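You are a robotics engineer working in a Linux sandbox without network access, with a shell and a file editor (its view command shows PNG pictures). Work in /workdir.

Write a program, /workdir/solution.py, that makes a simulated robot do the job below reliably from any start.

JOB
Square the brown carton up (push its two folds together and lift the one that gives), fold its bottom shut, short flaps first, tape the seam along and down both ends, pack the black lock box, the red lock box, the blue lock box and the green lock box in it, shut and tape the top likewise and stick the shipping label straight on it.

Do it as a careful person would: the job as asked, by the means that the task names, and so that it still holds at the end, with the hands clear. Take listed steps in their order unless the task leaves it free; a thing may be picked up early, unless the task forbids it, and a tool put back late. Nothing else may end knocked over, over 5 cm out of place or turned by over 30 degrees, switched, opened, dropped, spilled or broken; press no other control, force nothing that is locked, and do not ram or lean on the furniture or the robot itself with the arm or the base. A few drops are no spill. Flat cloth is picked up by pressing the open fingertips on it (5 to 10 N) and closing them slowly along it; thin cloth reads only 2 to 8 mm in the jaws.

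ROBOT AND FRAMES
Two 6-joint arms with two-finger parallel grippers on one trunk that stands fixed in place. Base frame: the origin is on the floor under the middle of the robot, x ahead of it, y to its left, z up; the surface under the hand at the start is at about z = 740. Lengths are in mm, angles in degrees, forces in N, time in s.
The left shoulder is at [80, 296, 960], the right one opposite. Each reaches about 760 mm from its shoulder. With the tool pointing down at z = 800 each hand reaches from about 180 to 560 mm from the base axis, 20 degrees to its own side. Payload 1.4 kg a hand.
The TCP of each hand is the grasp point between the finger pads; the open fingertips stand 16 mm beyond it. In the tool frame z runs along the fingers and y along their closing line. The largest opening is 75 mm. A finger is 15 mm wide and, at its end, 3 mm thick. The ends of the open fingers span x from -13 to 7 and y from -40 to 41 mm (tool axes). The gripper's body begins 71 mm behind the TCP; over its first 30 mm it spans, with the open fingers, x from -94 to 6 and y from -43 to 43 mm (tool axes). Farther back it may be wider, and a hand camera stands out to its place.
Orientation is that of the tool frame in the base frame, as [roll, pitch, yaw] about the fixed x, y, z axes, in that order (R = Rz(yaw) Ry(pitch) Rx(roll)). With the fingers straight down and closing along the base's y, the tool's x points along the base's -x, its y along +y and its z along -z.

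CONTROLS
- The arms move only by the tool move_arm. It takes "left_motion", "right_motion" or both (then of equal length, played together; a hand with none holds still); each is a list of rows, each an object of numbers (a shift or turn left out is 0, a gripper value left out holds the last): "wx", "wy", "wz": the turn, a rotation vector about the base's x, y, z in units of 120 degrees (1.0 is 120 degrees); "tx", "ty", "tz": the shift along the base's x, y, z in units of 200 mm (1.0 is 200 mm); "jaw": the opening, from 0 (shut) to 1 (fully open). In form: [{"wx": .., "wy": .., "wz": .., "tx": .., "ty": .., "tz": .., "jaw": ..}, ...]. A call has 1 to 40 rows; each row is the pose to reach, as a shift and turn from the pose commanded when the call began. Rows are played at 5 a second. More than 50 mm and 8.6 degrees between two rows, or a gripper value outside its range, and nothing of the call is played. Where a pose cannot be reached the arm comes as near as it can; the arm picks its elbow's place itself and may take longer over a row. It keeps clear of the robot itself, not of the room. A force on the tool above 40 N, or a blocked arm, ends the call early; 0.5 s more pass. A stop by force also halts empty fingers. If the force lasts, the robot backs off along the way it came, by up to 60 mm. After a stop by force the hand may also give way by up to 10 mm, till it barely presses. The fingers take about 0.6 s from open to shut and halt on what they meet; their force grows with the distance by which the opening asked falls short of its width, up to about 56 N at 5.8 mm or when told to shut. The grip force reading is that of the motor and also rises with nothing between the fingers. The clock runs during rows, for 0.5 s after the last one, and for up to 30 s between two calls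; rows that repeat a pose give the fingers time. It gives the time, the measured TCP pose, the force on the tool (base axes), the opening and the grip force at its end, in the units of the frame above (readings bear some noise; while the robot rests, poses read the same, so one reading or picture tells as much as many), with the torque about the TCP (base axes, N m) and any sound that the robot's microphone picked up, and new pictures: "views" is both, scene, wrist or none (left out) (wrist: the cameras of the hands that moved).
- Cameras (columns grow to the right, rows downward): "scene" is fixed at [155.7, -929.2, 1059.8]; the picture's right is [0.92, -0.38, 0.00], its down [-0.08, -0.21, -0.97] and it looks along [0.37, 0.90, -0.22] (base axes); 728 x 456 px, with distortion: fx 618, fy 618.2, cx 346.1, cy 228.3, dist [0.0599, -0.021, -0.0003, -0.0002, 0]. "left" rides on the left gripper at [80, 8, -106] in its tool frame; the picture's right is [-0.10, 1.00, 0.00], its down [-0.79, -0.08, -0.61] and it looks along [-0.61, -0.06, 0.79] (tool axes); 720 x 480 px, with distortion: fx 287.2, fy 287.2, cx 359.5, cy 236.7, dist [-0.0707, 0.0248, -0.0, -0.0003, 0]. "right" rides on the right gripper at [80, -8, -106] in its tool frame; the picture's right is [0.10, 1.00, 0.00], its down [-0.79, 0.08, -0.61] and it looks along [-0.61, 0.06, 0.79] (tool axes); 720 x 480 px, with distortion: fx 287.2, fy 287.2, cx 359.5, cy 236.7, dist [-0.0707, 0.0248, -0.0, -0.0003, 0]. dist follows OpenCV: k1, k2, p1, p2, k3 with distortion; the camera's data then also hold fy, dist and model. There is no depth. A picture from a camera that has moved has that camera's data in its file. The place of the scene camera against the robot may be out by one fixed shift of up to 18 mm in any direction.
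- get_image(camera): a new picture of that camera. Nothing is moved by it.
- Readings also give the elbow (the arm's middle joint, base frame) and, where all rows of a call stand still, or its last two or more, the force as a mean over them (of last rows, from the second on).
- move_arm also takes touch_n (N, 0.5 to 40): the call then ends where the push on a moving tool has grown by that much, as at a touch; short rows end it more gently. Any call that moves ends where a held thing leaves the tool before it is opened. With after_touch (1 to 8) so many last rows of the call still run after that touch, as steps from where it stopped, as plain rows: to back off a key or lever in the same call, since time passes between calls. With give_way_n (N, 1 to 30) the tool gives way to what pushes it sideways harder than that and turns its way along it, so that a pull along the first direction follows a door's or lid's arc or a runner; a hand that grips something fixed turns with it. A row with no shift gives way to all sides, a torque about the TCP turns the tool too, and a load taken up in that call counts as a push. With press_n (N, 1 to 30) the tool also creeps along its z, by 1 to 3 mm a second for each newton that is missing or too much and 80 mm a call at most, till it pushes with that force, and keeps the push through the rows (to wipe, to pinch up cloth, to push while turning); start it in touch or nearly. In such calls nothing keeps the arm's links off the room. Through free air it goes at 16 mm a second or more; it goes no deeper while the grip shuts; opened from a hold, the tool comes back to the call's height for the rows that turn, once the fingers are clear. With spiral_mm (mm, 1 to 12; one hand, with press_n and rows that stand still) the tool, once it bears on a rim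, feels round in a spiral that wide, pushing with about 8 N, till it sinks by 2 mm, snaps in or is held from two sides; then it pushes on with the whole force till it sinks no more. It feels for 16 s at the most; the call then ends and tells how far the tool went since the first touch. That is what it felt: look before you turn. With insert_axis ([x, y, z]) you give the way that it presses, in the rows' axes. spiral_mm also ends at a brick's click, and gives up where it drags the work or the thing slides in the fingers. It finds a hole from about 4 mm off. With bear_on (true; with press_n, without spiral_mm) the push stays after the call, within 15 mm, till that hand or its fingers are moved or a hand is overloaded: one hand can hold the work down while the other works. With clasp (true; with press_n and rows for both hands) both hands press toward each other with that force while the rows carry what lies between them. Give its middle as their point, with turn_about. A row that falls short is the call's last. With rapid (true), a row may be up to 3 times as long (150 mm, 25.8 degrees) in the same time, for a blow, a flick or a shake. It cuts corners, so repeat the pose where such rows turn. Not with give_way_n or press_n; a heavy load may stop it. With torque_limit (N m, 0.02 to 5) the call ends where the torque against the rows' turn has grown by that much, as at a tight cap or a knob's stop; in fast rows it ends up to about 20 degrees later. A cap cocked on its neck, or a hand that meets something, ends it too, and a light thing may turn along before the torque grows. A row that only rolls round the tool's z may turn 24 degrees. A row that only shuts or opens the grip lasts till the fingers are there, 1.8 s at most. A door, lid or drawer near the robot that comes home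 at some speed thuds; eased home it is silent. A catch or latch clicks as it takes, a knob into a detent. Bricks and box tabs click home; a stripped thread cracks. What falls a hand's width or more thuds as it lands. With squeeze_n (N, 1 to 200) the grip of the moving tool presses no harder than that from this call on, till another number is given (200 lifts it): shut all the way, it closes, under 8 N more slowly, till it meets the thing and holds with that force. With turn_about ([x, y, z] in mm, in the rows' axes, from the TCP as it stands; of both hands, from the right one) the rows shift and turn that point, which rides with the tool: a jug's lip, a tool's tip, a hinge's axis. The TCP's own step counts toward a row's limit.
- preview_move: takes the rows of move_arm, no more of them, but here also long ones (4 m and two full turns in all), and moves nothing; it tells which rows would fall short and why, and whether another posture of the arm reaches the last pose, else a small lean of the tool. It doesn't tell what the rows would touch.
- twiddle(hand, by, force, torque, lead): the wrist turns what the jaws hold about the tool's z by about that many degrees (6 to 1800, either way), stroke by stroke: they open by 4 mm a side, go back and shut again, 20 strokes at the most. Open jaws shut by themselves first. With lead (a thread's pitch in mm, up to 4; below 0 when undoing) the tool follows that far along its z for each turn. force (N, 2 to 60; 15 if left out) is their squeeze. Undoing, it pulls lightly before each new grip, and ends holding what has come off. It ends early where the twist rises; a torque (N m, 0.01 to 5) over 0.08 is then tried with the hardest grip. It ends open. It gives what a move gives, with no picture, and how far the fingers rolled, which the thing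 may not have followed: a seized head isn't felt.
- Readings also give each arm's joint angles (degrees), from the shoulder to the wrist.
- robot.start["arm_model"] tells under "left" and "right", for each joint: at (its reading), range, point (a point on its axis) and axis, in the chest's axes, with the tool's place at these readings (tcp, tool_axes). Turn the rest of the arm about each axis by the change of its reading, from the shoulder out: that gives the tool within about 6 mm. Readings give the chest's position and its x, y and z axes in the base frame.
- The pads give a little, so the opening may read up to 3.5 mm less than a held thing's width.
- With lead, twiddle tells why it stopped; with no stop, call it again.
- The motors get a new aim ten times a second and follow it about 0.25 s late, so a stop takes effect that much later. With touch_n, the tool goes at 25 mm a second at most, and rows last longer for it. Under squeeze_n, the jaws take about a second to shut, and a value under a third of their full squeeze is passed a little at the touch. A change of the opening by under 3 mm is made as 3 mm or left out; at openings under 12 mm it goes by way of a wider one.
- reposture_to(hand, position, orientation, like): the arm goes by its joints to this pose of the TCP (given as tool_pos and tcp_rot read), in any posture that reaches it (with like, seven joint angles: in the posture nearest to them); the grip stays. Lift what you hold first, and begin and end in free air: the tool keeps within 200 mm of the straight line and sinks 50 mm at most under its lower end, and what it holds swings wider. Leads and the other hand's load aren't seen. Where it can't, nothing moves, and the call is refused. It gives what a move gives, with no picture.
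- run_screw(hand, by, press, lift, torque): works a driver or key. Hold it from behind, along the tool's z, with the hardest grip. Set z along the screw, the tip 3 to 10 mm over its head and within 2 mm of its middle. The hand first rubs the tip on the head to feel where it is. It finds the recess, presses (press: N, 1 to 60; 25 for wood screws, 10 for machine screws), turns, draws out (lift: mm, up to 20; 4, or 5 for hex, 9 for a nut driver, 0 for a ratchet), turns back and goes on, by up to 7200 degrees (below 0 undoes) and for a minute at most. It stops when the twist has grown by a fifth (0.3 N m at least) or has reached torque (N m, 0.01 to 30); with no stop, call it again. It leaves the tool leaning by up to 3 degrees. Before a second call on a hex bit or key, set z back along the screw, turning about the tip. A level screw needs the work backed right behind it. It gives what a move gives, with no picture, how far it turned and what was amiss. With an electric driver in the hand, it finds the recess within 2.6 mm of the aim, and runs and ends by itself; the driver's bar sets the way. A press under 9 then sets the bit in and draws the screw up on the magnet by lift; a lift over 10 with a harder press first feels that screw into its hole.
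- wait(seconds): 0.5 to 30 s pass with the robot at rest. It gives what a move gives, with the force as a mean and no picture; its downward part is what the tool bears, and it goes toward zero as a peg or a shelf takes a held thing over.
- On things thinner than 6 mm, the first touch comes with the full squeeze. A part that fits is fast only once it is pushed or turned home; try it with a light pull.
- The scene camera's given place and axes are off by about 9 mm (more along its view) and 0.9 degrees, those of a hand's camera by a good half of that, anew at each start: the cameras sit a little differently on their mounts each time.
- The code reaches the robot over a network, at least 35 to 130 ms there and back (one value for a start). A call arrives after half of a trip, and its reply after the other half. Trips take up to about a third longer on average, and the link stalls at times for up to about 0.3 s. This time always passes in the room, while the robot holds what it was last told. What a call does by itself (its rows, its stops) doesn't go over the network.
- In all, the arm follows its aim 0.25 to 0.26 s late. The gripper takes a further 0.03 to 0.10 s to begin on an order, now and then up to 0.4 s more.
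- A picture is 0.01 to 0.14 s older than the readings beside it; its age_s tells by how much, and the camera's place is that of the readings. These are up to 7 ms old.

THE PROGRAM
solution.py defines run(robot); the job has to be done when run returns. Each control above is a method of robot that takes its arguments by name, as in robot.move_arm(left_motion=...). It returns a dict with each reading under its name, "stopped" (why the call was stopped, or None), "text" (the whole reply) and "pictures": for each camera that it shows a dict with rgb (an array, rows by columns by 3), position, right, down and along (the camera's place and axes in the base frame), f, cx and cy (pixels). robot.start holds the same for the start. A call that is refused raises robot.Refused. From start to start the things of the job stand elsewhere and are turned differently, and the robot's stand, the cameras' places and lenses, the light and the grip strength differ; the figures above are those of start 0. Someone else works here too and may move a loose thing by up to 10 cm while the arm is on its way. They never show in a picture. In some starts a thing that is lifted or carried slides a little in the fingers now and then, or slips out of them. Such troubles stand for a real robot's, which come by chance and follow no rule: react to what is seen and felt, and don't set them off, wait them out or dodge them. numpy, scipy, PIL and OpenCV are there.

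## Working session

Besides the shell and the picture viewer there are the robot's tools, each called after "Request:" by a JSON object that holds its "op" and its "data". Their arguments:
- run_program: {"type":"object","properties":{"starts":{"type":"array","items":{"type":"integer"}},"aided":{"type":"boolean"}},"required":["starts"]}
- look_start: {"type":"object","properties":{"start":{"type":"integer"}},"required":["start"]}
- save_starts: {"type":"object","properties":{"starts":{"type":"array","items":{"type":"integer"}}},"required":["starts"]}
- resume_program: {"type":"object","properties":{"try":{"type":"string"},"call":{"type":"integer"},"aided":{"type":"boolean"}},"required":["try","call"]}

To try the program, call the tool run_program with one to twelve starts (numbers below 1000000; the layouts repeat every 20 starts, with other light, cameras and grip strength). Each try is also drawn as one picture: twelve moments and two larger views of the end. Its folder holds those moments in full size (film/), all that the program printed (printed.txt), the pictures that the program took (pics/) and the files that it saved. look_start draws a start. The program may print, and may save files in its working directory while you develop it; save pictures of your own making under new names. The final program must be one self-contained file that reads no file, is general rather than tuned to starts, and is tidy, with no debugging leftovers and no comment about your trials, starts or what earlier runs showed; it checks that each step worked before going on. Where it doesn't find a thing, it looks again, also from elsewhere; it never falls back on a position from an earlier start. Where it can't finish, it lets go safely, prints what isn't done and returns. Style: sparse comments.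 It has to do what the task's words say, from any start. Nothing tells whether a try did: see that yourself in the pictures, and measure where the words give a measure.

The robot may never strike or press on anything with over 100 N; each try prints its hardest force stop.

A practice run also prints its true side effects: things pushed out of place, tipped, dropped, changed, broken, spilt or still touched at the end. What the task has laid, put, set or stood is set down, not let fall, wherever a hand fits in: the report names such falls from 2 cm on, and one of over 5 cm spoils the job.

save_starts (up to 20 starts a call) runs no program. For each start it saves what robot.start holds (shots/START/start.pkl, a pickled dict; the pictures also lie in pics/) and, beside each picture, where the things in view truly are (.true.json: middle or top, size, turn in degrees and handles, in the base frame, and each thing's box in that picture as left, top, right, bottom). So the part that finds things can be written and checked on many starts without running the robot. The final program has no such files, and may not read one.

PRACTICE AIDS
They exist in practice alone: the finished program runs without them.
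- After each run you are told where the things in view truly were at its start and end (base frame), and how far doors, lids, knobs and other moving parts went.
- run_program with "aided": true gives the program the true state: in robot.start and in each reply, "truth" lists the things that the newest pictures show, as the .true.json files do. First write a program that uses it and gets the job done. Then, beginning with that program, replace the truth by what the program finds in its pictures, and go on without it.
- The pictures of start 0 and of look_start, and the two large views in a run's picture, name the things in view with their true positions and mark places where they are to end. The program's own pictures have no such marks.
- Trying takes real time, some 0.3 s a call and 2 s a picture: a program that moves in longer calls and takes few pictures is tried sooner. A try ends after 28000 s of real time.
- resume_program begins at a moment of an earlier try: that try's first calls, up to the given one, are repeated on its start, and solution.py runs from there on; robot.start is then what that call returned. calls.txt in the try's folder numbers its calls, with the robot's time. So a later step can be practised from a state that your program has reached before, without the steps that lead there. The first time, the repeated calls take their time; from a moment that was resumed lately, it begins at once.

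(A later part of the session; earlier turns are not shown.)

```bash
cd /workdir/dev; cat core.py motion.py
```

```text
from contextlib import contextmanager, suppress
from functools import cached_property

import numpy as np
import cv2
from scipy.optimize import least_squares
from scipy.spatial.transform import Rotation

HANDS = ('left', 'right')
X, Y, Z = np.eye(3)
norm = np.linalg.norm


def unit(v):
    return np.asarray(v, float) / norm(v, axis=-1, keepdims=True)


def turn(axis, deg=None):
    v = np.asarray(axis, float) if deg is None else unit(axis) * np.asarray(deg, float)[..., None]
    return Rotation.from_rotvec(v.reshape(-1, 3), degrees=True).as_matrix().reshape(v.shape + (3,))


def rotvec(R):
    return Rotation.from_matrix(R.reshape(-1, 3, 3)).as_rotvec(degrees=True).reshape(R.shape[:-1])


def pose(p=(0, 0, 0), R=np.eye(3)):
    p = np.asarray(p, float)
    T = np.zeros(np.broadcast_shapes(p.shape[:-1], R.shape[:-2]) + (4, 4))
    T[..., :3, :3], T[..., :3, 3], T[..., 3, 3] = R, p, 1
    return T


def inv(T):
    R = T[..., :3, :3].swapaxes(-1, -2)
    return pose(-(R @ T[..., :3, 3:])[..., 0], R)


def apply(T, pts):
    pts = np.asarray(pts, float)
    if T.ndim == 2:
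        return pts @ T[:3, :3].T + T[:3, 3]
    return (T[..., :3, :3] @ pts[..., None])[..., 0] + T[..., :3, 3]


def shifted(T, d):
    return pose(T[..., :3, 3] + d, T[..., :3, :3])


def blend(A, B, a):
    a = np.asarray(a, float)[..., None]
    return pose(A[:3, 3] * (1 - a) + B[:3, 3] * a, turn(a * rotvec(B[:3, :3] @ A[:3, :3].T)) @ A[:3, :3])


def apart(A, B):
    cos = ((A[..., :3, :3] * B[..., :3, :3]).sum((-1, -2)) - 1) / 2
    return norm(A[..., :3, 3] - B[..., :3, 3], axis=-1), np.degrees(np.arccos(np.clip(cos, -1, 1)))


def near(A, B, mm, degrees):
    return np.less(apart(A, B), (mm, degrees)).all()


def axes(z, x=None, y=None):
    z = unit(z)
    if x is not None:
        y = np.cross(z, x)
    x = unit(np.cross(y, z))
    return np.c_[x, np.cross(z, x), z]


def heading(deg):
    return np.array([np.cos(np.radians(deg)), np.sin(np.radians(deg)), 0.])


def bearing(v):
    return np.degrees(np.arctan2(v[1], v[0]))


def wrap(deg, period=360.):
    return (deg + period / 2) % period - period / 2


def combinations(*values):
    return [a.ravel() for a in np.meshgrid(*values, indexing='ij')]


DOWN = axes(-Z, x=-X)
LOW = np.array([-148., -88, 2, -88, 2, -118])
HIGH = np.array([173., 118, 175, 88, 178, 118])
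SIDE = {'left': 1., 'right': -1.}
WRIST_TO_TCP = np.array([44., 0., 166.3])


def hinge(p, k, deg):
    T = np.zeros(np.shape(deg) + (4, 4))
    i, j = (k + 1) % 3, (k + 2) % 3
    T[..., i, i] = T[..., j, j] = np.cos(np.radians(deg))
    T[..., j, i] = np.sin(np.radians(deg))
    T[..., i, j] = -T[..., j, i]
    T[..., k, k], T[..., :3, 3], T[..., 3, 3] = 1, p, 1
    return T


FLANGE = pose(R=turn(Y, 90)) @ pose(WRIST_TO_TCP)


def chain(hand, q):
    """The frames of an arm's six links and of its tool."""
    s, q = SIDE[hand], np.moveaxis(q, -1, 0)
    out = [hinge([60, 300 * s, 960], 2, -s * q[0])]
    for joint in (([20, 0, 0], 1, q[1]), ([0, 0, 264], 1, q[2] - 90), ([245, 0, 60], 1, q[3]),
                  ([74, 0, 0], 2, s * (q[4] - 90)), ([0, 0, 0], 0, -s * q[5])):
        out.append(out[-1] @ hinge(*joint))
    return out + [out[-1] @ FLANGE]


def fk(hand, q):
    return chain(hand, q)[-1]


def ik(hand, T):
    """Joint angles for a tool pose, and by how much (mm) the arm could still stretch."""
    s = SIDE[hand]
    x, y, z = np.moveaxis(apply(T, -WRIST_TO_TCP) - [60, 300 * s, 960], -1, 0)
    yaw = np.arctan2(y, x)
    L = hinge(0, 2, -np.degrees(yaw)) @ T
    side = np.arcsin(np.clip(L[..., 1, 2], -1, 1))
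    pitch = np.arctan2(-L[..., 2, 2], L[..., 0, 2])
    roll = np.arctan2(L[..., 1, 0], L[..., 1, 1])
    r, z = np.hypot(x, y) - 20 - 74 * np.cos(pitch), z + 74 * np.sin(pitch)
    d, fore = np.hypot(r, z), np.hypot(245, 60)
    spare = 264 + fore - d
    d = np.clip(d, 20, 264 + fore)
    q1 = np.arctan2(r, z) - np.arccos(np.clip((264 ** 2 + d * d - fore ** 2) / (528 * d), -1, 1))
    q2 = np.arccos(np.clip((d * d - 264 ** 2 - fore ** 2) / (528 * fore), -1, 1)) + np.arctan2(60, 245)
    q = np.degrees(np.stack([-s * yaw, q1, q2, wrap(pitch - q1 - q2 + np.pi / 2, 2 * np.pi), np.pi / 2 + s * side, -s * roll], -1))
    return q, spare


LINK_MASSES = ((1, [0, 0, 132], 1.47), (2, [122, 0, 50], .98), (3, [50, 0, 20], .47), (4, [20, 0, 0], .4),
               (5, [90, 0, 0], .5), (6, [80, 0, -106], .08))


def joint_axes(hand, frames):
    s = SIDE[hand]
    local = (-s * Z, Y, Y, Y, s * Z, -s * X)
    return np.stack([T[..., :3, :3] @ a for T, a in zip(frames, local)], -2), np.stack([T[..., :3, 3] for T in frames[:6]], -2)


def weight_torques(hand, q, load=None):
    frames = chain(hand, q)
    A, O = joint_axes(hand, frames)
    tau = 0
    for link, centre, mass in LINK_MASSES + ((load,) if load else ()):
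        r = apply(frames[link], centre)[..., None, :] - O
        tau = tau + 9.81e-3 * mass * (A[..., 1] * r[..., 0] - A[..., 0] * r[..., 1]) * (np.arange(6) <= link)
    return tau


class ArmModel:
    """Maps motor readings to true poses: joint offsets (6), camera mount (6), joint give per N m (6), base (6)."""
    MEAN = np.array([0.] * 12 + [0, .05, .05, .5, .9, 1.] + [0, -.9, 0, 0, 0, 0])
    SPREAD = np.array([3, 2, 2, 4, 3, 6] + [.5] * 3 + [3.5] * 3 + [1e-3, .04, .08, .3, .4, .3] + [.5, .5, 1e-3] + [30.] * 3)

    def __init__(self, hand):
        self.hand = hand
        self.par = self.MEAN.copy()
        self.load = None

    def base(self):
        foot = pose([60, 300 * SIDE[self.hand], 960])
        return foot @ pose(self.par[21:], turn(self.par[18:21])) @ inv(foot)

    def error(self, q):
        return self.par[:6] + self.par[12:18] * weight_torques(self.hand, q, self.load)

    def placed(self, q):
        return self.base() @ fk(self.hand, q + self.error(q))

    def true(self, read):
        return self.placed(ik(self.hand, read)[0])

    def joints(self, true):
        q = ik(self.hand, inv(self.base()) @ true)[0]
        return q - self.error(q - self.par[:6])

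    def room(self, true):
        """Degrees left to the nearest joint limit; negative where the pose is out of reach."""
        q, spare = ik(self.hand, inv(self.base()) @ true)
        q = q - self.par[:6]
        return np.min([(q - LOW).min(-1), (HIGH - q).min(-1), np.where(spare < 0, spare - 8, 99), q[..., 2] - 22], 0)

    def camera(self, read, told):
        mount = inv(read) @ told
        return self.true(read) @ mount @ pose(self.par[9:12], turn(self.par[6:9]))


STIFFNESS = np.array([80., 80, 80, 10, 10, 10])
STICTION = np.array([.25, .7, .6, .65, .6, .45])
TIP = np.array([-1.5, 0, 16.5])
NOTHING = np.zeros((0, 4))


class Failed(Exception):
    pass


class Stopped(Failed):
    pass


def facing(yaw=0, tilt=0, side=0, roll=0):
    """Tool axes: fingers down, tilted forward, swung to the left, rolled, and all that turned about the vertical."""
    return turn(Z, yaw) @ turn(X, side) @ turn(-Y, tilt) @ DOWN @ turn(Z, roll)


def tip_at(p, R, point=TIP):
    return pose(p, R) @ pose(-np.asarray(point, float))


RESTS = {h: pose([60, 300 * s, 0], turn(Z, s * np.arange(0, 81, 10))) @ pose([180, 30 * s, 990], facing(0, 15)) for h, s in SIDE.items()}


class Arm(ArmModel):
    """An arm's wanted joints, with the leads that make up for joint friction and for the force to be exerted."""

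    def __init__(self, hand, read):
        super().__init__(hand)
        self.read = self.aim = read
        self.q = ik(hand, read)[0]
        self.lead, self.push, self.point = np.zeros(6), np.zeros(3), TIP
        self.width, self.held = 75., NOTHING

    @property
    def now(self):
        q = ik(self.hand, self.read)[0]
        return self.placed(q - self.par[12:18] * (self.lever(q) @ self.push))

    @property
    def goal(self):
        return self.placed(self.q)

    @property
    def tip(self):
        return apply(self.now, self.point)

    @property
    def lag(self):
        return apply(self.goal, self.point) - self.tip

    @property
    def idle(self):
        return self.load is None and not self.push.any() and not .8 < self.width < 8

    def balls(self, T, width=None):
        return balls(self.hand, T, np.r_[hand_balls(self.hand, self.width if width is None else width), self.held])

    def hold(self, grip, balls, middle=(0, 0, 0), mass=0):
        """Takes on a thing, given by its spheres and its weight in its own frame, in which the tool is at grip."""
        self.load = (6, apply(inv(grip), middle), mass)
        self.held = np.c_[apply(inv(grip), balls[:, :3]), balls[:, 3]]

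    @contextmanager
    def supposing(self, **values):
        before = {name: getattr(self, name) for name in values}
        self.__dict__.update(values)
        try:
            yield
        finally:
            self.__dict__.update(before)

    def drop(self):
        self.held, self.load, self.point = NOTHING, None, TIP

    def lever(self, q):
        frames = chain(self.hand, q)
        A, O = joint_axes(self.hand, frames)
        return np.cross(A, apply(frames[6], self.point)[..., None, :] - O) / 1000

    def borne(self, q):
        return weight_torques(self.hand, q) - weight_torques(self.hand, q, self.load) if self.load else 0

    def step(self, q, push):
        self.lead = np.clip(self.lead + 2 * (q - self.q), -.8 * STICTION, .8 * STICTION)
        self.q, self.push = q, push
        return fk(self.hand, np.clip(q + self.lead + self.ahead(q), LOW, HIGH))

    def ahead(self, q):
        torque = self.lever(q) @ self.push
        return np.degrees((torque + self.borne(q)) / STIFFNESS) + self.par[12:18] * torque

    def exerted(self):
        """The force on the surroundings, from how far the joints trail their aim."""
        q = ik(self.hand, self.read)[0]
        torque = STIFFNESS * np.radians(ik(self.hand, self.aim)[0] - q - self.lead) - self.borne(q)
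        w = 1 / (STIFFNESS * np.radians(STICTION))
        return np.linalg.lstsq(self.lever(q) * w[:, None], torque * w, rcond=None)[0]

    def rest(self):
        self.aim, self.q = self.read, ik(self.hand, self.read)[0]
        self.lead, self.push = np.zeros(6), np.zeros(3)

    def within_reach(self, T):
        room = self.room(T)
        if room.min() < 0:
            raise Failed(f'the {self.hand} hand cannot reach {T[room.argmin(), :3, 3].round()}')
        return self.joints(T)


class Body:
    """Both arms, moved in the true base frame."""

    def __init__(self, robot):
        self.robot, self.reply = robot, robot.start
        self.arms = {h: Arm(h, self.reading(h)) for h in HANDS}
        self.left, self.right = self.arms['left'], self.arms['right']
        self.blocks, self.carrying = dict(FURNITURE), None

    def reading(self, h):
        return pose(self.reply[h + '_tool_pos'], Rotation.from_euler('xyz', self.reply[h + '_tcp_rot'], degrees=True).as_matrix())

    def take(self, reply):
        self.reply = reply
        for h, arm in self.arms.items():
            arm.read, arm.width = self.reading(h), reply[h + '_gripper_width']

    def view(self, h):
        arm = self.arms[h]
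        view = View(self.reply['pictures'][h], h, arm.read, arm.width)
        view.T = arm.camera(view.read, view.told)
        return view

    def other(self, h):
        return self.right if h == 'left' else self.left

    def arm_gap(self, left, right, widths=(None, None)):
        """Room between the arms, both as they truly stand and as the robot's own guard reckons."""
        true, aimed = [], []
        for arm, T, width in zip((self.left, self.right), (left, right), widths):
            q = arm.joints(T)
            true += arm.balls(T, width)
            with arm.supposing(held=NOTHING):
                aimed += guarded(*arm.balls(fk(arm.hand, q + arm.ahead(q)), width))
        return np.minimum(ball_gap(*true), ball_gap(*aimed) - 10)

    def gaps(self, h, T, skip=(), width=None, alone=False):
        """Room between an arm and each thing, itself and, last, the other arm."""
        P, r = self.arms[h].balls(T, width)
        gaps = [block_gap(P[..., 4:, :], r[4:], *b) for name, b in self.blocks.items() if not name.startswith(skip)]
        gaps.append(ball_gap(P[..., :4, :], r[:4], P[..., 9:, :], r[9:]) + 10)
        if not alone:
            gaps.append(ball_gap(*guarded(P, r), *guarded(*self.other(h).balls(self.other(h).goal))) - 15)
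        return np.array(gaps)

    def clearance(self, *args):
        return self.gaps(*args).min(0)

    def play(self, paths, jaw=None, push=None, hold=0, views=None, **options):
        n = max(len(p) for p in paths.values())
        options = {'squeeze_n': 200, **options} if jaw else options
        aims = {}
        for h, path in paths.items():
            arm = self.arms[h]
            before, after = arm.push, np.asarray((push or {}).get(h, arm.push), float)
            aims[h] = [arm.step(path[min(i, len(path) - 1)], before + (after - before) * min(1, (i + 1) / n)) for i in range(n + hold)]
        rows, last = [], {h: self.arms[h].aim for h in paths}
        for i in range(n + hold):
            parts = int(max(max(np.array(apart(last[h], aims[h][i])) / [49, 8.4]) for h in paths)) + 1
            rows += [{h: blend(last[h], aims[h][i], (k + 1) / parts) for h in paths} for k in range(parts)]
            last = rows[-1]
        for k in range(0, len(rows), 40):
            args = dict(options, views=views) if views and k + 40 >= len(rows) else dict(options)
            for h in paths:
                arm, args[h + '_motion'] = self.arms[h], []
                A = arm.aim
                for row in rows[k:k + 40]:
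                    arm.aim = T = row[h]
                    v = np.r_[rotvec(T[:3, :3] @ A[:3, :3].T) / 120, (T[:3, 3] - A[:3, 3]) / 200]
                    args[h + '_motion'].append(dict(zip(('wx', 'wy', 'wz', 'tx', 'ty', 'tz'), map(float, v))))
                    if h in (jaw or {}):
                        args[h + '_motion'][-1]['jaw'] = float(np.clip(jaw[h] / 75, 0, 1))
            self.take(self.robot.move_arm(**args))
            if self.reply['stopped'] or any('out of reach' in key for key in self.reply):
                for h in HANDS if self.reply['stopped'] else paths:
                    self.arms[h].rest()
                raise Stopped(self.reply['stopped'] or 'an arm fell short of its aim')

    def go(self, left=None, right=None, speed=150., spin=38., rows=1, **options):
        """Straight moves through the given poses; two hands keep step with each other."""
        given = {h: np.reshape(g, (-1, 4, 4)) for h, g in zip(HANDS, (left, right)) if g is not None}
        goals = {h: np.concatenate([[self.arms[h].goal], g]) for h, g in zip(given, np.broadcast_arrays(*given.values()))}
        steps = [apart(g[:-1], g[1:]) for g in goals.values()]
        times = np.r_[0, np.cumsum(np.max([np.maximum(d / speed, a / spin) for d, a in steps], 0) + 1e-4)]
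        at = np.interp(np.linspace(0, times[-1], max(int(5 * times[-1]) + 1, rows) + 1)[1:], times, np.arange(len(times)))
        index = np.minimum(at.astype(int), len(times) - 2)
        return self.play({h: self.arms[h].within_reach(np.array([blend(g[i], g[i + 1], a - i) for i, a in zip(index, at)]))
                          for h, g in goals.items()}, **options)

    def stay(self, *hands, **options):
        return self.play({h: [self.arms[h].q] for h in hands}, **options)

    def release(self, h, width):
        """Lets the surface take the weight over, then opens."""
        self.arms[h].drop()
        self.carrying = None
        self.stay(h, hold=1)
        self.stay(h, jaw={h: width}, hold=2)

    def above(self, h, height):
        """The hand's pose raised, and leant as far as its reach demands."""
        arm = self.arms[h]
        out = np.cross(unit((arm.goal[:3, 3] - [60, 300 * SIDE[h], 0]) * [1, 1, 0]), Z)
        T = pose(arm.goal[:3, 3] + height * Z, turn(out, np.arange(0, 31, 3)) @ arm.goal[:3, :3])
        return T[np.argmax(np.minimum(arm.room(T), 3))]

    def between(self, h, a, b, speed=230., spin=40.):
        T = fk(h, np.linspace(a, b, 11))
        d, turned = apart(T[:-1], T[1:])
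        return np.linspace(a, b, int(50 * max(d.max() / speed, turned.max() / spin)) + 2)[1:]

    def route(self, h, goal, skip=(), width=None):
        print('   TIGHT', h, self.count, self.gaps(h, goal, skip, width).argmin(), self.clearance(h, goal, skip, width).round()) if self.clearance(h, goal, skip, width) < -3 else 0  # dev
        for margin in (25, 18, 12, 5, 0) if self.clearance(h, goal, skip, width) > -14 else ():
            path = self.search(h, goal, skip, width, margin)
            if path is not None:
                return path
        raise Failed(f'no free way for the {h} hand to {goal[:3, 3].round()}')

    def search(self, h, goal, skip, width, margin):
        """The shortest free way in joint space over at most two out of many random stops."""
        arm, rng = self.arms[h], np.random.default_rng(margin)
        ends = np.array([arm.goal, goal])
        a, b = arm.q, arm.within_reach(ends[1:])[0]
        tight = self.gaps(h, ends, skip, width)[:, None] - 3

        def clear(q):
            T = arm.placed(q)
            need = (tight + margin / 80 * norm(T[:, None, :3, 3] - ends[:, :3, 3], axis=-1)).min(2)
            return (self.gaps(h, T, skip, width) - np.minimum(need, margin)).min(0)

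        if clear(self.between(h, a, b, 80, 20)).min() >= 0:
            return self.between(h, a, b)

        def passable(A, B):
            A, B = np.broadcast_arrays(A, B)
            ok = np.ones(len(A), bool)
            for t in (8, 1, 15, 4, 12, 2, 6, 10, 14, 3, 5, 7, 9, 11, 13):
                if ok.any():
                    ok[ok] = clear(A[ok] + (B - A)[ok] * t / 16) >= 0
            return ok

        T = blend(*ends, np.clip(rng.uniform(-.6, 1.6, 240), 0, 1))
        shift = rng.uniform(0, 160, (240, 1)) * Z - rng.uniform(0, 70, (240, 1)) * T[:, :3, 2] + rng.normal(0, 35, (240, 3))
        T = pose(T[:, :3, 3] + shift, turn(rng.normal(0, 8, (240, 3))) @ T[:, :3, :3])
        loose = a + (b - a) * rng.random((120, 1)) + rng.normal(0, 1, (120, 6)) * rng.uniform(5, 35, (120, 1))
        stops = np.r_[arm.joints(T[arm.room(T) > 0]), loose[((loose > LOW + 5) & (loose < HIGH - 8)).all(1) & (loose[:, 2] > 25)]]
        stops = stops[clear(stops) > 0]
        A, B = np.r_[[a], stops[passable(a, stops)]], np.r_[[b], stops[passable(b, stops)]]
        far = lambda d: norm(d * [2, 2, 1.5, 1, 1, .7], axis=-1)
        order = np.argsort((far(A - a)[:, None] + far(A[:, None] - B) + far(B - b)).ravel())
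        for part in (order[:80], order[80:1600:12], rng.permutation(order)[:200]):
            i, j = np.divmod(part, len(B))
            ok = passable(A[i], B[j])
            for p, q in zip(A[i[ok]], B[j[ok]]):
                legs = [leg for leg in ((a, p), (p, q), (q, b)) if far(leg[0] - leg[1]) > 0]
                if all(clear(self.between(h, *leg, 80, 20)).min() >= -2 for leg in legs):
                    return np.concatenate([self.between(h, *leg) for leg in legs])
        return None

    def free_route(self, h, goal, skip, width):
        """A route, for which the other arm steps aside if it is idle and in the way."""
        arm, other = self.arms[h], self.other(h)
        if other.idle:
            if self.gaps(h, goal, skip, width)[-1] > 8:
                with suppress(Failed):
                    return self.route(h, goal, skip, width)
            with arm.supposing(q=arm.joints(goal)):
                aside = self.resting_pose(other.hand)
            print('   aside', other.hand, self.count, aside[:3, 3])  # dev
            self.play({other.hand: self.route(other.hand, aside)})
        return self.route(h, goal, skip, width)

    def travel(self, left=None, right=None, skip=(), **options):
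        """Free moves round all known things; both hands at once where their ways stay apart."""
        goals = {h: g for h, g in zip(HANDS, (left, right)) if g is not None}
        widths = {h: max(self.arms[h].width, options.get('jaw', {}).get(h, 0)) for h in goals}
        if len(goals) == 1:
            (h, goal), = goals.items()
            return self.play({h: self.free_route(h, goal, skip, widths[h])}, **options)
        first = max(HANDS, key=lambda h: self.clearance(h, goals[h], skip))
        second, arm = self.other(first).hand, self.arms[first]
        paths = {first: self.route(first, goals[first], skip, widths[first])}
        with arm.supposing(q=paths[first][-1]):
            paths[second] = self.route(second, goals[second], skip, widths[second])
        for delay in range(0, len(paths[first]) + 4, 4):
            both = {first: paths[first], second: np.r_[np.tile(self.arms[second].q, (delay, 1)), paths[second]]}
            rows = np.arange(max(map(len, both.values())))
            gap = self.arm_gap(*[self.arms[h].placed(both[h][np.minimum(rows, len(both[h]) - 1)]) for h in HANDS])
            if gap.min() >= min(25, gap[0], gap[-1]) - 2:
                break
        return self.play(both, **options)

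    def resting_pose(self, h):
        return RESTS[h][np.argmax(np.minimum(self.clearance(h, RESTS[h]), 35))]

    def park(self, *hands):
        goals = {h: self.resting_pose(h) for h in hands if apart(self.arms[h].goal, RESTS[h])[0].min() > 5}
        if goals:
            self.travel(**goals)

    def ranked(self, h, T, skip=(), width=None, bonus=0., alone=True, most=15, count=200):
        """The tool paths T[i] that are within reach and free, best first, with their scores."""
        room = np.minimum(self.arms[h].room(T).min(1), 15)
        steady = np.abs(np.diff(ik(h, T)[0], axis=1)).max((1, 2), initial=0) < 45
        order = np.argsort(-room - bonus)
        order = order[((room > 2) & steady)[order]]
        found = []
        for k in range(0, min(len(order), 1600), 40):
            i = order[k:k + 40]
            gap = self.clearance(h, T[i], skip, width, alone).min(1)
            found += [(min(r, g / most * 15) + b, j) for j, r, g, b in zip(i, room[i], gap, (bonus + 0 * room)[i]) if g > 0]
            if len(found) >= count:
                break
        return sorted(found, reverse=True)

    def pair(self, paths, ranks, widths=(0, 0)):
        """Of two hands' ranked paths, the best two that keep apart."""
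        pairs = sorted(((a + b, i, j) for a, i in ranks['left'] for b, j in ranks['right']), reverse=True)
        pairs = np.array(pairs[:60] + pairs[60::max(len(pairs) // 240, 1)]).reshape(-1, 3)
        best = (-999, None, None)
        for k in range(0, len(pairs), 20):
            score, i, j = pairs[k:k + 20].T
            i, j = i.astype(int), j.astype(int)
            gap = self.arm_gap(paths['left'][i], paths['right'][j], widths).min(1)
            score = np.where(gap > 4, score + np.minimum(gap, 20), -999)
            best = max(best, (score.max(), i[score.argmax()], j[score.argmax()]), key=lambda b: b[0])
        return best
```

```bash
cd /workdir/dev; cat job.py pack.py
```

```text
FLAT_PLACE = np.array([465., -90, 0])
TIP_CORNERS = np.array([[x, y, 16.] for x in (-7, 6.5) for y in (-3, 3)])


class Job(Boxes):
    def on_wall(self, angle, x, R):
        """The fingertips under the fold that rises, in the flat carton's frame."""
        angle = np.asarray(angle, float)
        c, s = np.cos(np.radians(angle)), np.sin(np.radians(angle))
        r, out = np.interp(angle, [0, 45, 90, 110], [154.5, 149, 142, 138]), np.interp(angle, [0, 6, 45, 90], [1, 6, 7, 6])
        p = np.stack([0 * c, -109.5 - r * c - out * s, 4 + r * s - out * c], -1)
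        return tip_at(p + x * X, turn(X, np.interp(angle, [20, 90], [0, 10])) @ R)

    def plan_square(self, C):
        """A way for the left fingertips in between the layers and a place for the right ones, in the carton's frame."""
        tilt, side, roll, y = combinations([28, 36, 45], np.arange(-50, 31, 10), [90, -90], [10, 40, 70, 95])
        way = np.array([[-136, 0, 40], [-136, 0, 0], [-114, 0, 0], [-112, 0, 3]]) + y[:, None, None] * Y
        pins = tip_at(way, facing(0, tilt, side, roll)[:, None])
        borne = np.flatnonzero(self.on_table(apply(C, way[:, -1])) > 8)
        bonus = 4 * (roll > 0) - tilt / 10 - np.abs(side + 15) / 8 - np.abs(y - 40) / 30
        left = self.ranked('left', C @ pins[borne], ('carton', 'table'), 0, bonus[borne], count=40)
        tilt, side, yaw, x = combinations([-10, 0, 10, 20, 30, 40], [3, 10], [-30, -15, 0, 15, 30], [-30, -15, 0, 15, 30])
        R = facing(yaw, tilt, side)
        arcs = self.on_wall([0, 10, 30, 60, 90, 115, 135], x[:, None, None], R[:, None])
        arcs[:, 0, 1, 3] -= 6
        right = self.ranked('right', C @ arcs, ('carton', 'table'), 0, -np.abs(yaw) / 6 - np.abs(tilt - 10) / 12 - np.abs(x + 15) / 20, count=40)
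        score, i, j = self.pair({'left': C @ pins[borne][:, [3] * 7], 'right': C @ arcs}, {'left': left, 'right': right})
        print('square', placing(C), left[:1], right[:1], score)  # dev
        return (pins[borne[i]], x[j], R[j]) if score > 18 and self.plan_stand(carton_pose(*placing(C) - [6, 0, 0])) else None

    def flat_place(self):
        """A place to which the flat carton can be drawn and where there is room to square it up."""
        C, outline = self.flat, ([-122, -261], [122, 110], ('carton', 'platform'))
        moves = np.transpose(combinations(np.arange(-100, 221, 20), np.arange(-100, 161, 20), np.arange(-40, 41, 10)))
        goals = pose(apply(C, -75 * Y) + moves * [1, 1, 0], turn(Z, moves[:, 2]) @ C[:3, :3]) @ pose(75 * Y)
        room = self.room_for(goals, *outline)
        cost = norm(moves * [1, 1, 3], axis=1) / 2 + norm((np.array([placing(G) for G in goals]) - FLAT_PLACE) * [1, .7, 2.5], axis=1) - 3 * np.minimum(room, 25)
        usable = (room > 8) & (goals[:, 0, 3] > 448) & (self.on_table(apply(goals, [-122, 40, 0])) > 20)
        least = min(self.room_for(C, *outline) - 2, 8)
        free = (G for G in goals[usable][np.argsort(cost[usable])[:200]] if self.room_for(blend(C, G, np.linspace(0, 1, 8)), *outline).min() > least)
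        return next((G for G, attempt in zip(free, range(8)) if self.plan_square(G) and self.plan_square(shifted(G, -12 * X))), None)

    def slide_flat(self):
        """Moves boxes that are in the way; then fingertips pressed on the flat carton draw it to a better place."""
        zone = block(place(FLAT_PLACE), [-150, -261, 0], [122, 110, 36])
        order, blocks = sorted(COLOURS, key=lambda c: self.box_gap(self.boxes[c], [zone])), self.blocks
        for count in range(5):
            self.blocks = {name: b for name, b in blocks.items() if name not in order[:count]}
            G, self.blocks = self.flat_place(), blocks
            if G is not None:
                break
        else:
            raise Failed('no room to square the carton up')
        print('clear', order[:count])  # dev
        for colour in order[:count]:
            self.move_box(colour, self.free_places(colour, [block(G, [-190, -270, 0], [130, 150, 36])]))
        self.find_flat()
        if not self.drag(self.flat, G, np.transpose(combinations([-25, 0, 25], [-110, -75, -40], [8])), 70, 'carton'):
            raise Failed('the flat carton is out of reach')
        self.put_flat(G)
        self.find_flat()

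    def pin_down(self, pin, height):
        """The left fingertips feel for the table, then slide in over the lower layer. Gives how high they then rest."""
        self.go(left=pin[0], speed=60)
        self.go(left=shifted(pin[1], 5 * Z), speed=50)
        self.go(left=pin[1], rows=4, push={'left': -12 * Z})
        table = self.left.tip[2]
        lift = (np.clip(table - TABLE, -1, 4) + height) * Z
        self.go(left=shifted(pin[1], lift + 4 * Z), rows=3, push={'left': 0 * Z})
        self.go(left=shifted(pin[1], lift), hold=1)
        self.go(left=shifted(pin[2], lift), speed=25)
        self.go(left=pin[3], rows=4, push={'left': -12 * Z})
        print('pin', height, round(table - TABLE, 1), round(self.left.tip[2] - table, 1), apply(inv(self.flat), self.left.tip))  # dev
        return self.left.tip[2] - table

    def raise_walls(self, x, R, toward):
        """Lifts the far fold, over the upright until the walls stay square. False where they do not follow."""
        C, shape, squared = self.flat, carton_shape(True, FLAP), False
        at = lambda *angles: C @ self.on_wall(angles, x, R)
        start = shifted(at(0)[0], -6 * C[:3, 1])
        self.go(right=start, speed=60)
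        self.go(right=at(0), speed=10, push={'right': 4 * unit((toward - start[:3, 3]) * [1, 1, 0])})
        self.go(right=at(6, 12, 20, 30), speed=35)
        self.go(right=at(40, 50, 60), speed=60, push={'right': C[:3, 1]})
        self.state()  # dev
        for hold in (55, 90, 120):
            self.go(right=at(*np.linspace(60, 138, 8)[1:]), speed=110, hold=hold, push={'right': -Z})
            self.go(left=self.left.goal, right=at(*np.linspace(138, 60, 8)[1:]), speed=70, hold=2, push={'right': 0 * Z}, views='wrist')
            views = self.seen()
            fits = [shape.fit(views, [*placing(C @ pose(WIDE / 2 * np.sin(np.radians(s)) * Y)), s, 0, 0, 0, 0]) for s in range(-28, 21, 8)]
            p, share, length = max(fits, key=lambda f: f[1] * f[2])
            print('walls', p, share, length, self.wall_angle())  # dev
            squared = share > .55 and length > 600
            if not squared or p[3] > -2:
                break
        if squared:
            self.shear = p[3]
            self.put_carton(carton_pose(*p[:3]))
        return squared

    def square(self):
        """Holds the lower layer down and lifts the fold that gives."""
        height = 4.5
        for attempt in range(12):
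            if self.carton is not None:
                return self.find_carton()
            plan = self.plan_square(self.flat)
            if plan is None:
                self.slide_flat()
                continue
            pin, x, R = plan
            self.make_room([block(self.flat, [-130, -115, 0], [155, 115, 36])])
            goals = {'left': self.flat @ shifted(pin[0], 40 * Z), 'right': self.flat @ shifted(self.on_wall(0, x, R), [0, -6, 90])}
            if not self.arrive(goals, self.find_flat, jaw={h: 0 for h in HANDS}):
                continue
            pin = self.flat @ pin
            rise = self.pin_down(pin, height)
            squared = 1.3 < rise < 5.2 and self.raise_walls(x, R, pin[3, :3, 3])
            self.go(left=shifted(pin[3], -70 * pin[3, :3, 2]), right=self.above('right', 40), push={'left': 0 * Z})
            if not squared:
                height = np.clip(height + (1.3 if rise < 1.3 else -1), 2.5, 7.5)
                self.find_flat()
        raise Failed('the carton cannot be squared up')

    def on_flap(self, side, angles, along, R, r=62.):
        """Tool poses with the shut fingertips on the outside of a flap."""
        F = self.carton @ flap_pose(side, np.asarray(angles, float))
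        return tip_at(apply(F, np.stack(np.broadcast_arrays(6., along, r), -1)), R, [-1.5, 0, 12])

    def plan_stand(self, K, below=FLAP, sag=4.):
        """The carton's way from lying to standing at the work place, the hand for it and that hand's way."""
        goal, t = carton_pose(*placing(self.work), TALL / 2 + below), np.linspace(0, 1, 9)[1:]
        start = bearing(K[:3, 1]) - 90
        y, swing, roll, off = combinations([-50, -25, 0, 25, 50], [-55, -45, -30, -15, 0, 15, 30, 45, 55], [90, -90], [0, -10, -20])
        path = pose(blend(K, goal, t)[:, :3, 3], turn(Z, start + np.interp(t, [.2, 1], [0, wrap(bearing(goal[:3, 0]) - start, 180)])) @ turn(Y, 90 * t - 90))
        path = shifted(path, (TABLE + np.interp(t, [.3, .6], [0, 15]) - apply(path[:, None], outline(below))[..., 2].min(-1))[:, None] * Z)
        end = pose(goal[:3, 3], path[-1:, :3, :3])
        grips = pose(y[:, None] * Y + 54 * Z, turn(X, swing) @ DOWN @ turn(Z, roll))
        first = K @ pose(flap_pose(0, 0)[:3, 3]) @ pose(54 * Z, turn(-Y, off)) @ pose(-54 * Z) @ grips
        carried = np.r_[path, end, end] @ flap_pose(0, np.r_[np.interp(t, [0, .4], [-12, -sag]), -sag, 0]) @ grips[:, None]
        ways = np.concatenate([(first @ pose(-55 * Z))[:, None], first[:, None], carried, carried[:, -1:] @ pose(-45 * Z)], 1)
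        flaps, found = [b for name, b in carton_blocks(K, (0, 0, 0, 0), below).items() if 'flap' in name], []
        for h in HANDS:
            free = np.flatnonzero(np.min([block_gap(*self.arms[h].balls(first, 30), *b) for b in flaps], 0) > 2)
            bonus = (off / 4 - np.abs(y) / 20 - np.abs(swing) / 20)[free]
            found += [(score, h, free[i]) for score, i in self.ranked(h, ways[free], ('carton', *COLOURS), 20, bonus, count=40)]
        score, h, i = max(found, default=(-99, None, 0))
        self.info = round(score, 1), y[i], swing[i], roll[i], off[i]  # dev
        return (path, h, ways[i]) if score > -3 else None

    def stand_up(self):
        """Takes the lying carton by its upper long flap, lets it swing under the hand and stands it at the work place."""
        plan = self.plan_stand(self.carton, self.below)
        if plan is None:
            if not self.shift_carton(self.work @ pose(36 * X)):
                raise Failed('no hold to stand the carton up by')
            return
        path, h, way = plan
        print('stand', h, self.info)  # dev
        self.make_room([block(K, *outline(self.below)[[0, -1]]) for K in path])
        self.park(self.other(h).hand)
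        if not self.arrive({h: way[0]}, self.find_carton, jaw={h: 36}):
            return
        self.go(**{h: way[1]}, speed=60)
        self.stay(h, jaw={h: 0}, hold=4, squeeze_n=25)
        if 1 < self.arms[h].width < 6:
            self.put_carton(carton_pose(*placing(self.work), TALL / 2 + self.below), below=self.below)
            self.go(**{h: way[2:-3]}, speed=100, spin=30, hold=3)
            self.go(**{h: way[-3]}, speed=30)
            self.go(**{h: way[-2]}, spin=20, hold=2)
            self.state(self.arms[h].width)  # dev
            if self.arms[h].width < 1:
                raise Failed('the carton has left the fingers')
        self.stay(h, jaw={h: 36}, hold=3)
        self.go(**{h: self.arms[h].goal @ pose(-45 * Z)}, speed=80)
        self.find_carton()

    def clasp(self, path, legs, goal, below, force=11.):
        """Takes the carton's end walls between two fingertips at the first of these frames and carries it through the others. False where out of reach."""
        azimuth, tilt, roll = combinations(np.arange(-60, 61, 15), np.arange(30, 80, 7), np.arange(0, 360, 15))
        ways, ranks, points = {}, {}, {}
        for h, s in SIDE.items():
            R = facing(azimuth - 90 * s, tilt, 0, roll)
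            depth = s * R[:, 1] @ TIP_CORNERS.T
            points[h], depth = TIP_CORNERS[depth.argmin(1)], np.sort(depth, 1)
            holds = tip_at(s * LONG / 2 * Y, R, points[h])
            aside = shifted(holds, 25 * s * Y)
            ways[h] = np.concatenate([path @ holds[:, None], path[[0, -1]] @ aside[:, None]], 1)
            body = hand_balls(h, 0)
            off = s * apply(holds[:, None], body[:, :3])[..., 1] - body[:, 3] - LONG / 2
            free = np.flatnonzero((off > .1 * (16 - body[:, 2]) - 4).all(1))
            bonus = 6 * np.minimum(depth[:, 1] - depth[:, 0], 1.5) - np.abs(azimuth) / 20 - np.maximum(tilt - 58, 0)
            ranks[h] = [(score, free[i]) for score, i in self.ranked(h, ways[h][free], ('carton', *self.packed), 0, bonus[free], count=40)]
        score, *chosen = self.pair(ways, ranks)
        if chosen[0] is None:
            return False
        print('lay', score, [(azimuth[i], tilt[i], roll[i]) for i in chosen], [r[0] for r in ranks.values()])  # dev
        at = lambda k: {h: ways[h][i, k] for h, i in zip(HANDS, chosen)}
        inward = lambda k, n: {h: -n * s * path[k, :3, 1] for h, s in SIDE.items()}
        if not self.arrive(at(-2), self.find_carton, jaw={h: 0 for h in HANDS}):
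            return True
        for h, i in zip(HANDS, chosen):
            self.arms[h].point = points[h][i]
        self.go(**at(0), speed=25)
        for leg, hold in (([0], 1), *legs):
            self.go(**at(leg), speed=28, spin=12, rows=8, push=inward(leg[-1], force), hold=hold)
            self.state(self.count, self.left.lag, self.right.lag)  # dev
            if abs(norm(self.left.tip - self.right.tip) - LONG) > 18:
                raise Failed('the carton has left the fingertips')
        self.go(**at(len(path) - 1), rows=6, push=inward(-1, 0))
        self.go(**at(-1), speed=50)
        self.left.point = self.right.point = TIP
        self.put_carton(goal, OPEN if below != self.below else self.flaps.values(), below)
        self.find_carton()
        return True

    def shift_carton(self, F):
        """Slides the carton over the table to a place."""
        height = max(self.carton[2, 3], TABLE + 70)
        start = place(self.carton_place)
        self.make_room([self.zone])
        return self.clasp(shifted(blend(start, F, [0, .5, 1]), (height - TABLE) * Z), [([1, 2], 2)], F @ inv(start) @ self.carton, self.below)

    def lay_down(self, pivot=-40.):
        """Lifts the standing carton off its middle, so that it swings over, and lays it down with its open end near."""
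        goal = carton_pose(*placing(self.work @ pose(36 * X)))
        path = blend(self.carton @ pose(pivot * X), goal @ pose(-pivot * X, turn(Y, 90)), [0, .3, .4, 1, 1])
        path[1:-1, 2, 3] = TABLE + np.array([156, 178, 134])
        self.make_room([self.zone])
        if not (self.clasp(path, [([1, 2], 8), ([3, 4], 0)], goal, 2) or self.shift_carton(self.work)):
            raise Failed('no hold to turn the carton by')

    def set_up(self):
        """Brings the carton to stand at the work place, with the end that is to be worked on up."""
        for attempt in range(8):
            if self.lying:
                self.stand_up()
            elif self.taped and self.below == FLAP:
                self.lay_down()
            elif near(place(self.carton_place), self.work, 45, 10) or not self.shift_carton(self.work):
                return
        raise Failed('the carton does not stand in its place')


SLOTS = ((False, 1), (False, -1), (True, 1), (True, -1))


class PackJob(FoldJob):
    def inside(self, x, y, z, tilt, yaw):
        """A box in the carton, by its middle and that middle's height over the floor."""
        x, y, z, tilt, yaw = np.broadcast_arrays(x, y, z + FLOOR - TALL / 2 - self.below, tilt, yaw)
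        return self.carton @ pose(np.stack([x, y, z], -1), turn(-Y, tilt) @ turn(Z, yaw)) @ pose(-18 * Z)

    def in_carton(self, B):
        return apply(inv(self.carton), apply(B, 18 * Z))

    def slot_ways(self, slot, grips):
        """For each grip, the best way of lowering a box into a corner of the carton: score, grip, the box's way and the least gap on it."""
        (far, end), arm = slot, self.right
        x, y, tilt, way_round, layer = (a[:, None] for a in combinations(
            [22, 28, 34] if far else [-18, -12, -6], [54] if end > 0 else np.arange(-60, -46, 3), [10, 15, 20] if far else [-4, 0, 4], [90, -90], [0, 37]))
        share, heights = np.array([0, .35, .75, 1, 1]), np.array([195, 145, 100, 62, 21]) + layer * np.array([0, 0, 0, .4, 1])
        B = self.inside(x * share, y * (.6 + .4 * share), heights + np.abs(tilt) / 2, 15 + (tilt - 15) * np.minimum(1.6 * share, 1), way_round)
        walls = [b for name, b in self.blocks.items() if name.startswith(('carton wall', 'carton flap', *self.packed))]
        loose = self.box_gap(B, walls).min(1)
        usable = (layer[:, 0] > 0) == (loose[layer[:, 0] == 0].max() < -3)
        others = tuple(name for name in self.blocks if not name.startswith(('carton wall', 'carton flap', 'leaflet', *self.packed)))
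        found = []
        for grip in grips:
            room = arm.room(B @ grip).min(1)
            i = np.flatnonzero((room > 1) & usable)
            if len(i):
                with arm.supposing(held=NOTHING):
                    gap = self.clearance('right', B[i] @ grip, others, 63, True).min(1)
                score = np.minimum(gap, 7) + np.minimum(loose[i], 7) + np.minimum(room[i], 8) / 2 - np.abs(tilt[i, 0]) / 10 - x[i, 0] * (not far) / 8
                k = score.argmax()
                found.append((score[k], grip, B[i[k]], min(gap[k], loose[i[k]])))
                self.info = np.array([gap[k], loose[i[k]], room[i[k]], x[i[k], 0], y[i[k], 0], tilt[i[k], 0], way_round[i[k], 0], layer[i[k], 0]])  # dev
        if not found:
            raise Failed('no way into the carton')
        return sorted(found, key=lambda f: -f[0])

    def draw_near(self, colour):
        """The shut fingers draw a box to the near wall."""
        x, y, z = self.in_carton(self.boxes[colour])
        tilt, lean, off, way_round = (a[:, None] for a in combinations([0, 4, 8, 12], np.arange(0, 25, 4), np.arange(-20, 21, 5), [90, -90]))
        tips = np.stack(np.broadcast_arrays([x + 20, x + 42, x + 42, -16, -6, -6], (y + off) * [.6, 1, 1, 1, 1, .6], z + np.array([150, 40, 6, 6, 40, 150])), -1)
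        ways = self.carton @ tip_at(tips, turn(-Y, np.maximum(tilt, [8, 0, 0, 0, 0, 0])) @ turn(Z, way_round) @ turn(-Y, lean) @ axes(-Z, x=X))
        gap = self.clearance('right', ways, ('carton inside', colour), 0, True).min(1)
        aside = np.maximum(np.abs(off - way_round / 15) - 8, 0)[:, 0]
        i = np.argmax(np.where(self.right.room(ways).min(1) > 1, np.minimum(gap, 6) - aside / 2, -99))
        print('draw', gap[i], [a[i, 0] for a in (tilt, lean, off, way_round)])  # dev
        if not self.arrive({'right': ways[i, 0]}, self.find_carton, jaw={'right': 0}):
            return
        self.go(right=ways[i, 1:3], speed=90, hold=1)
        if norm(self.right.lag) < 12:
            self.go(right=ways[i, 3], speed=35, push={'right': -self.carton[:3, 0]}, hold=2)
            self.state('drawn', apply(inv(self.carton), self.right.tip), self.right.exerted())  # dev
            self.go(right=ways[i, 4:], speed=110, push={'right': 0 * Z})
            self.put_box(colour, self.inside(-45, y, 18, 0, 90))
        else:
            self.go(right=ways[i, 1::-1], speed=110)

    def look_inside(self):
        """Finds the carton and the boxes on its floor anew."""
        self.find_carton()
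        K, unseen = self.carton, list(self.packed)
        panels = [(K @ flap_pose(side, 0), K @ flap_pose(side, angle), (LONG if side % 180 == 0 else WIDE) / 2) for side, angle in self.flaps.items()]
        for look in ((250, 85, 0), (260, 75, 50), (260, 75, -50)):
            for view in self.watch(apply(K, -10 * Z), ('right',), *look) if unseen else ():
                view.hide(pose(), [np.r_[apply(W, [[0, -a, -TALL], [0, a, -TALL]]), apply(F, [[0, -a, FLAP], [0, a, FLAP]])]
                                   for W, F, a in panels if apply(inv(W), view.T[:3, 3])[0] > 0], 3)
                for colour in list(unseen):
                    others = [self.boxes[c][:2, 3] for c in self.packed if c != colour]
                    right = lambda p: all(norm(p[:2] - q) > 48 for q in others) and (np.abs(self.in_carton(place(p))[:2]) < [55, 85]).all()
                    p = PACKED_TOP.spot([view], placing(self.boxes[colour]), (.75, 100), 60, np.arange(-45, 46, 7.5), right)
                    print('   inside', self.count, colour, [(round(f[1], 2), round(f[2])) for f in PACKED_TOP.fits])  # dev
                    if p is not None:
                        self.put_box(colour, place(p, TABLE + FLOOR))
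                        unseen.remove(colour)
        self.show_packed()  # dev
        print('unseen', unseen)  # dev

    def pack_box(self, colour, slot):
        lean, offset = combinations([16, 20, 24], [-28, -20, -12, -4, 4])
        for attempt in range(8):
            self.set_up()
            options = [(o[0] - abs(apply(o[1], TIP)[0]) / 30, o[1]) for o in self.slot_ways(slot, box_grip(lean, offset, 0, 16))]
            score, grips = map(np.array, zip(*sorted((o for o in options if o[0] > max(o[0] for o in options) - 1.5), key=lambda o: -o[0])))
            both = (pose(R=turn(Z, [0, 180.]))[:, None] @ grips).reshape(-1, 4, 4)
            found = self.ranked('right', over(self.boxes[colour] @ both), (colour, 'table'), 75, np.tile(score, 2), most=10)
            if not found:
                if not self.move_box(colour, self.free_places(colour, [block(self.carton, *outline(self.below)[[0, -1]])], grips[0])):
                    break
                continue
            twin, i = divmod(found[0][1], len(grips))
            self.put_box(colour, self.boxes[colour] @ pose(R=turn(Z, 180. * twin)))
            self.park('left')
            if self.take_box('right', colour, grips[i]):
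                if self.enter(slot, -2 - 3 * attempt):
                    return
                self.set_box('right', self.boxes[colour])
        raise Failed(f'the {colour} box cannot be packed')

    def enter(self, slot, least):
        """Lowers the box in the hand into the carton. False where there is no way in as it sits in the fingers."""
        for attempt in range(5):
            score, grip, way, gap = self.slot_ways(slot, [self.grip])[0]
            print('slot', self.carrying, round(score, 1), self.info, apply(grip, TIP), rotvec(grip[:3, :3] @ axes(-Z, x=X).T))  # dev
            if gap < least:
                return False
            there = self.arrive({'right': way[0] @ grip}, self.find_carton)
            self.check_box('right')
            if there and near(grip, self.grip, 3, 3):
                way = way @ self.grip
                self.go(right=way[1:4], speed=70, spin=25)
                if norm(self.right.lag) < 12:
                    self.leave_box(way)
                    return True
                self.go(right=way[2::-1], speed=70, spin=25)
                self.inspect_carton()
        return False

    def leave_box(self, way):
        colour = self.carrying
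        self.go(right=way[4], speed=40, hold=1)
        self.show_box('right', colour)  # dev
        B = self.right.now @ inv(self.grip)
        self.release('right', 63)
        self.put_box(colour, place([*apply(B, 18 * Z)[:2], bearing(B[:3, 0])], TABLE + FLOOR))
        self.packed.append(colour)
        self.go(right=way[3::-1], speed=110)

    def seek_box(self, colour):
        """Finds a box that has left the fingers, on the table or in the carton."""
        with suppress(Failed):
            self.find_box(colour)
        if self.taped and (np.abs(self.in_carton(self.boxes[colour])[:2]) < [WIDE / 2, LONG / 2]).all():
            self.packed.append(colour)
            self.look_inside()

    def pack(self):
        for colour, (far, end) in zip(COLOURS, SLOTS):
            if colour not in self.packed:
                self.pack_box(colour, (far, end))
                if far:
                    self.look_inside()
            for attempt in range(3):
                if not far and len(self.packed) < 3 and -36 < self.in_carton(self.boxes[colour])[0] < 20:
                    self.draw_near(colour)
                    self.look_inside()
```

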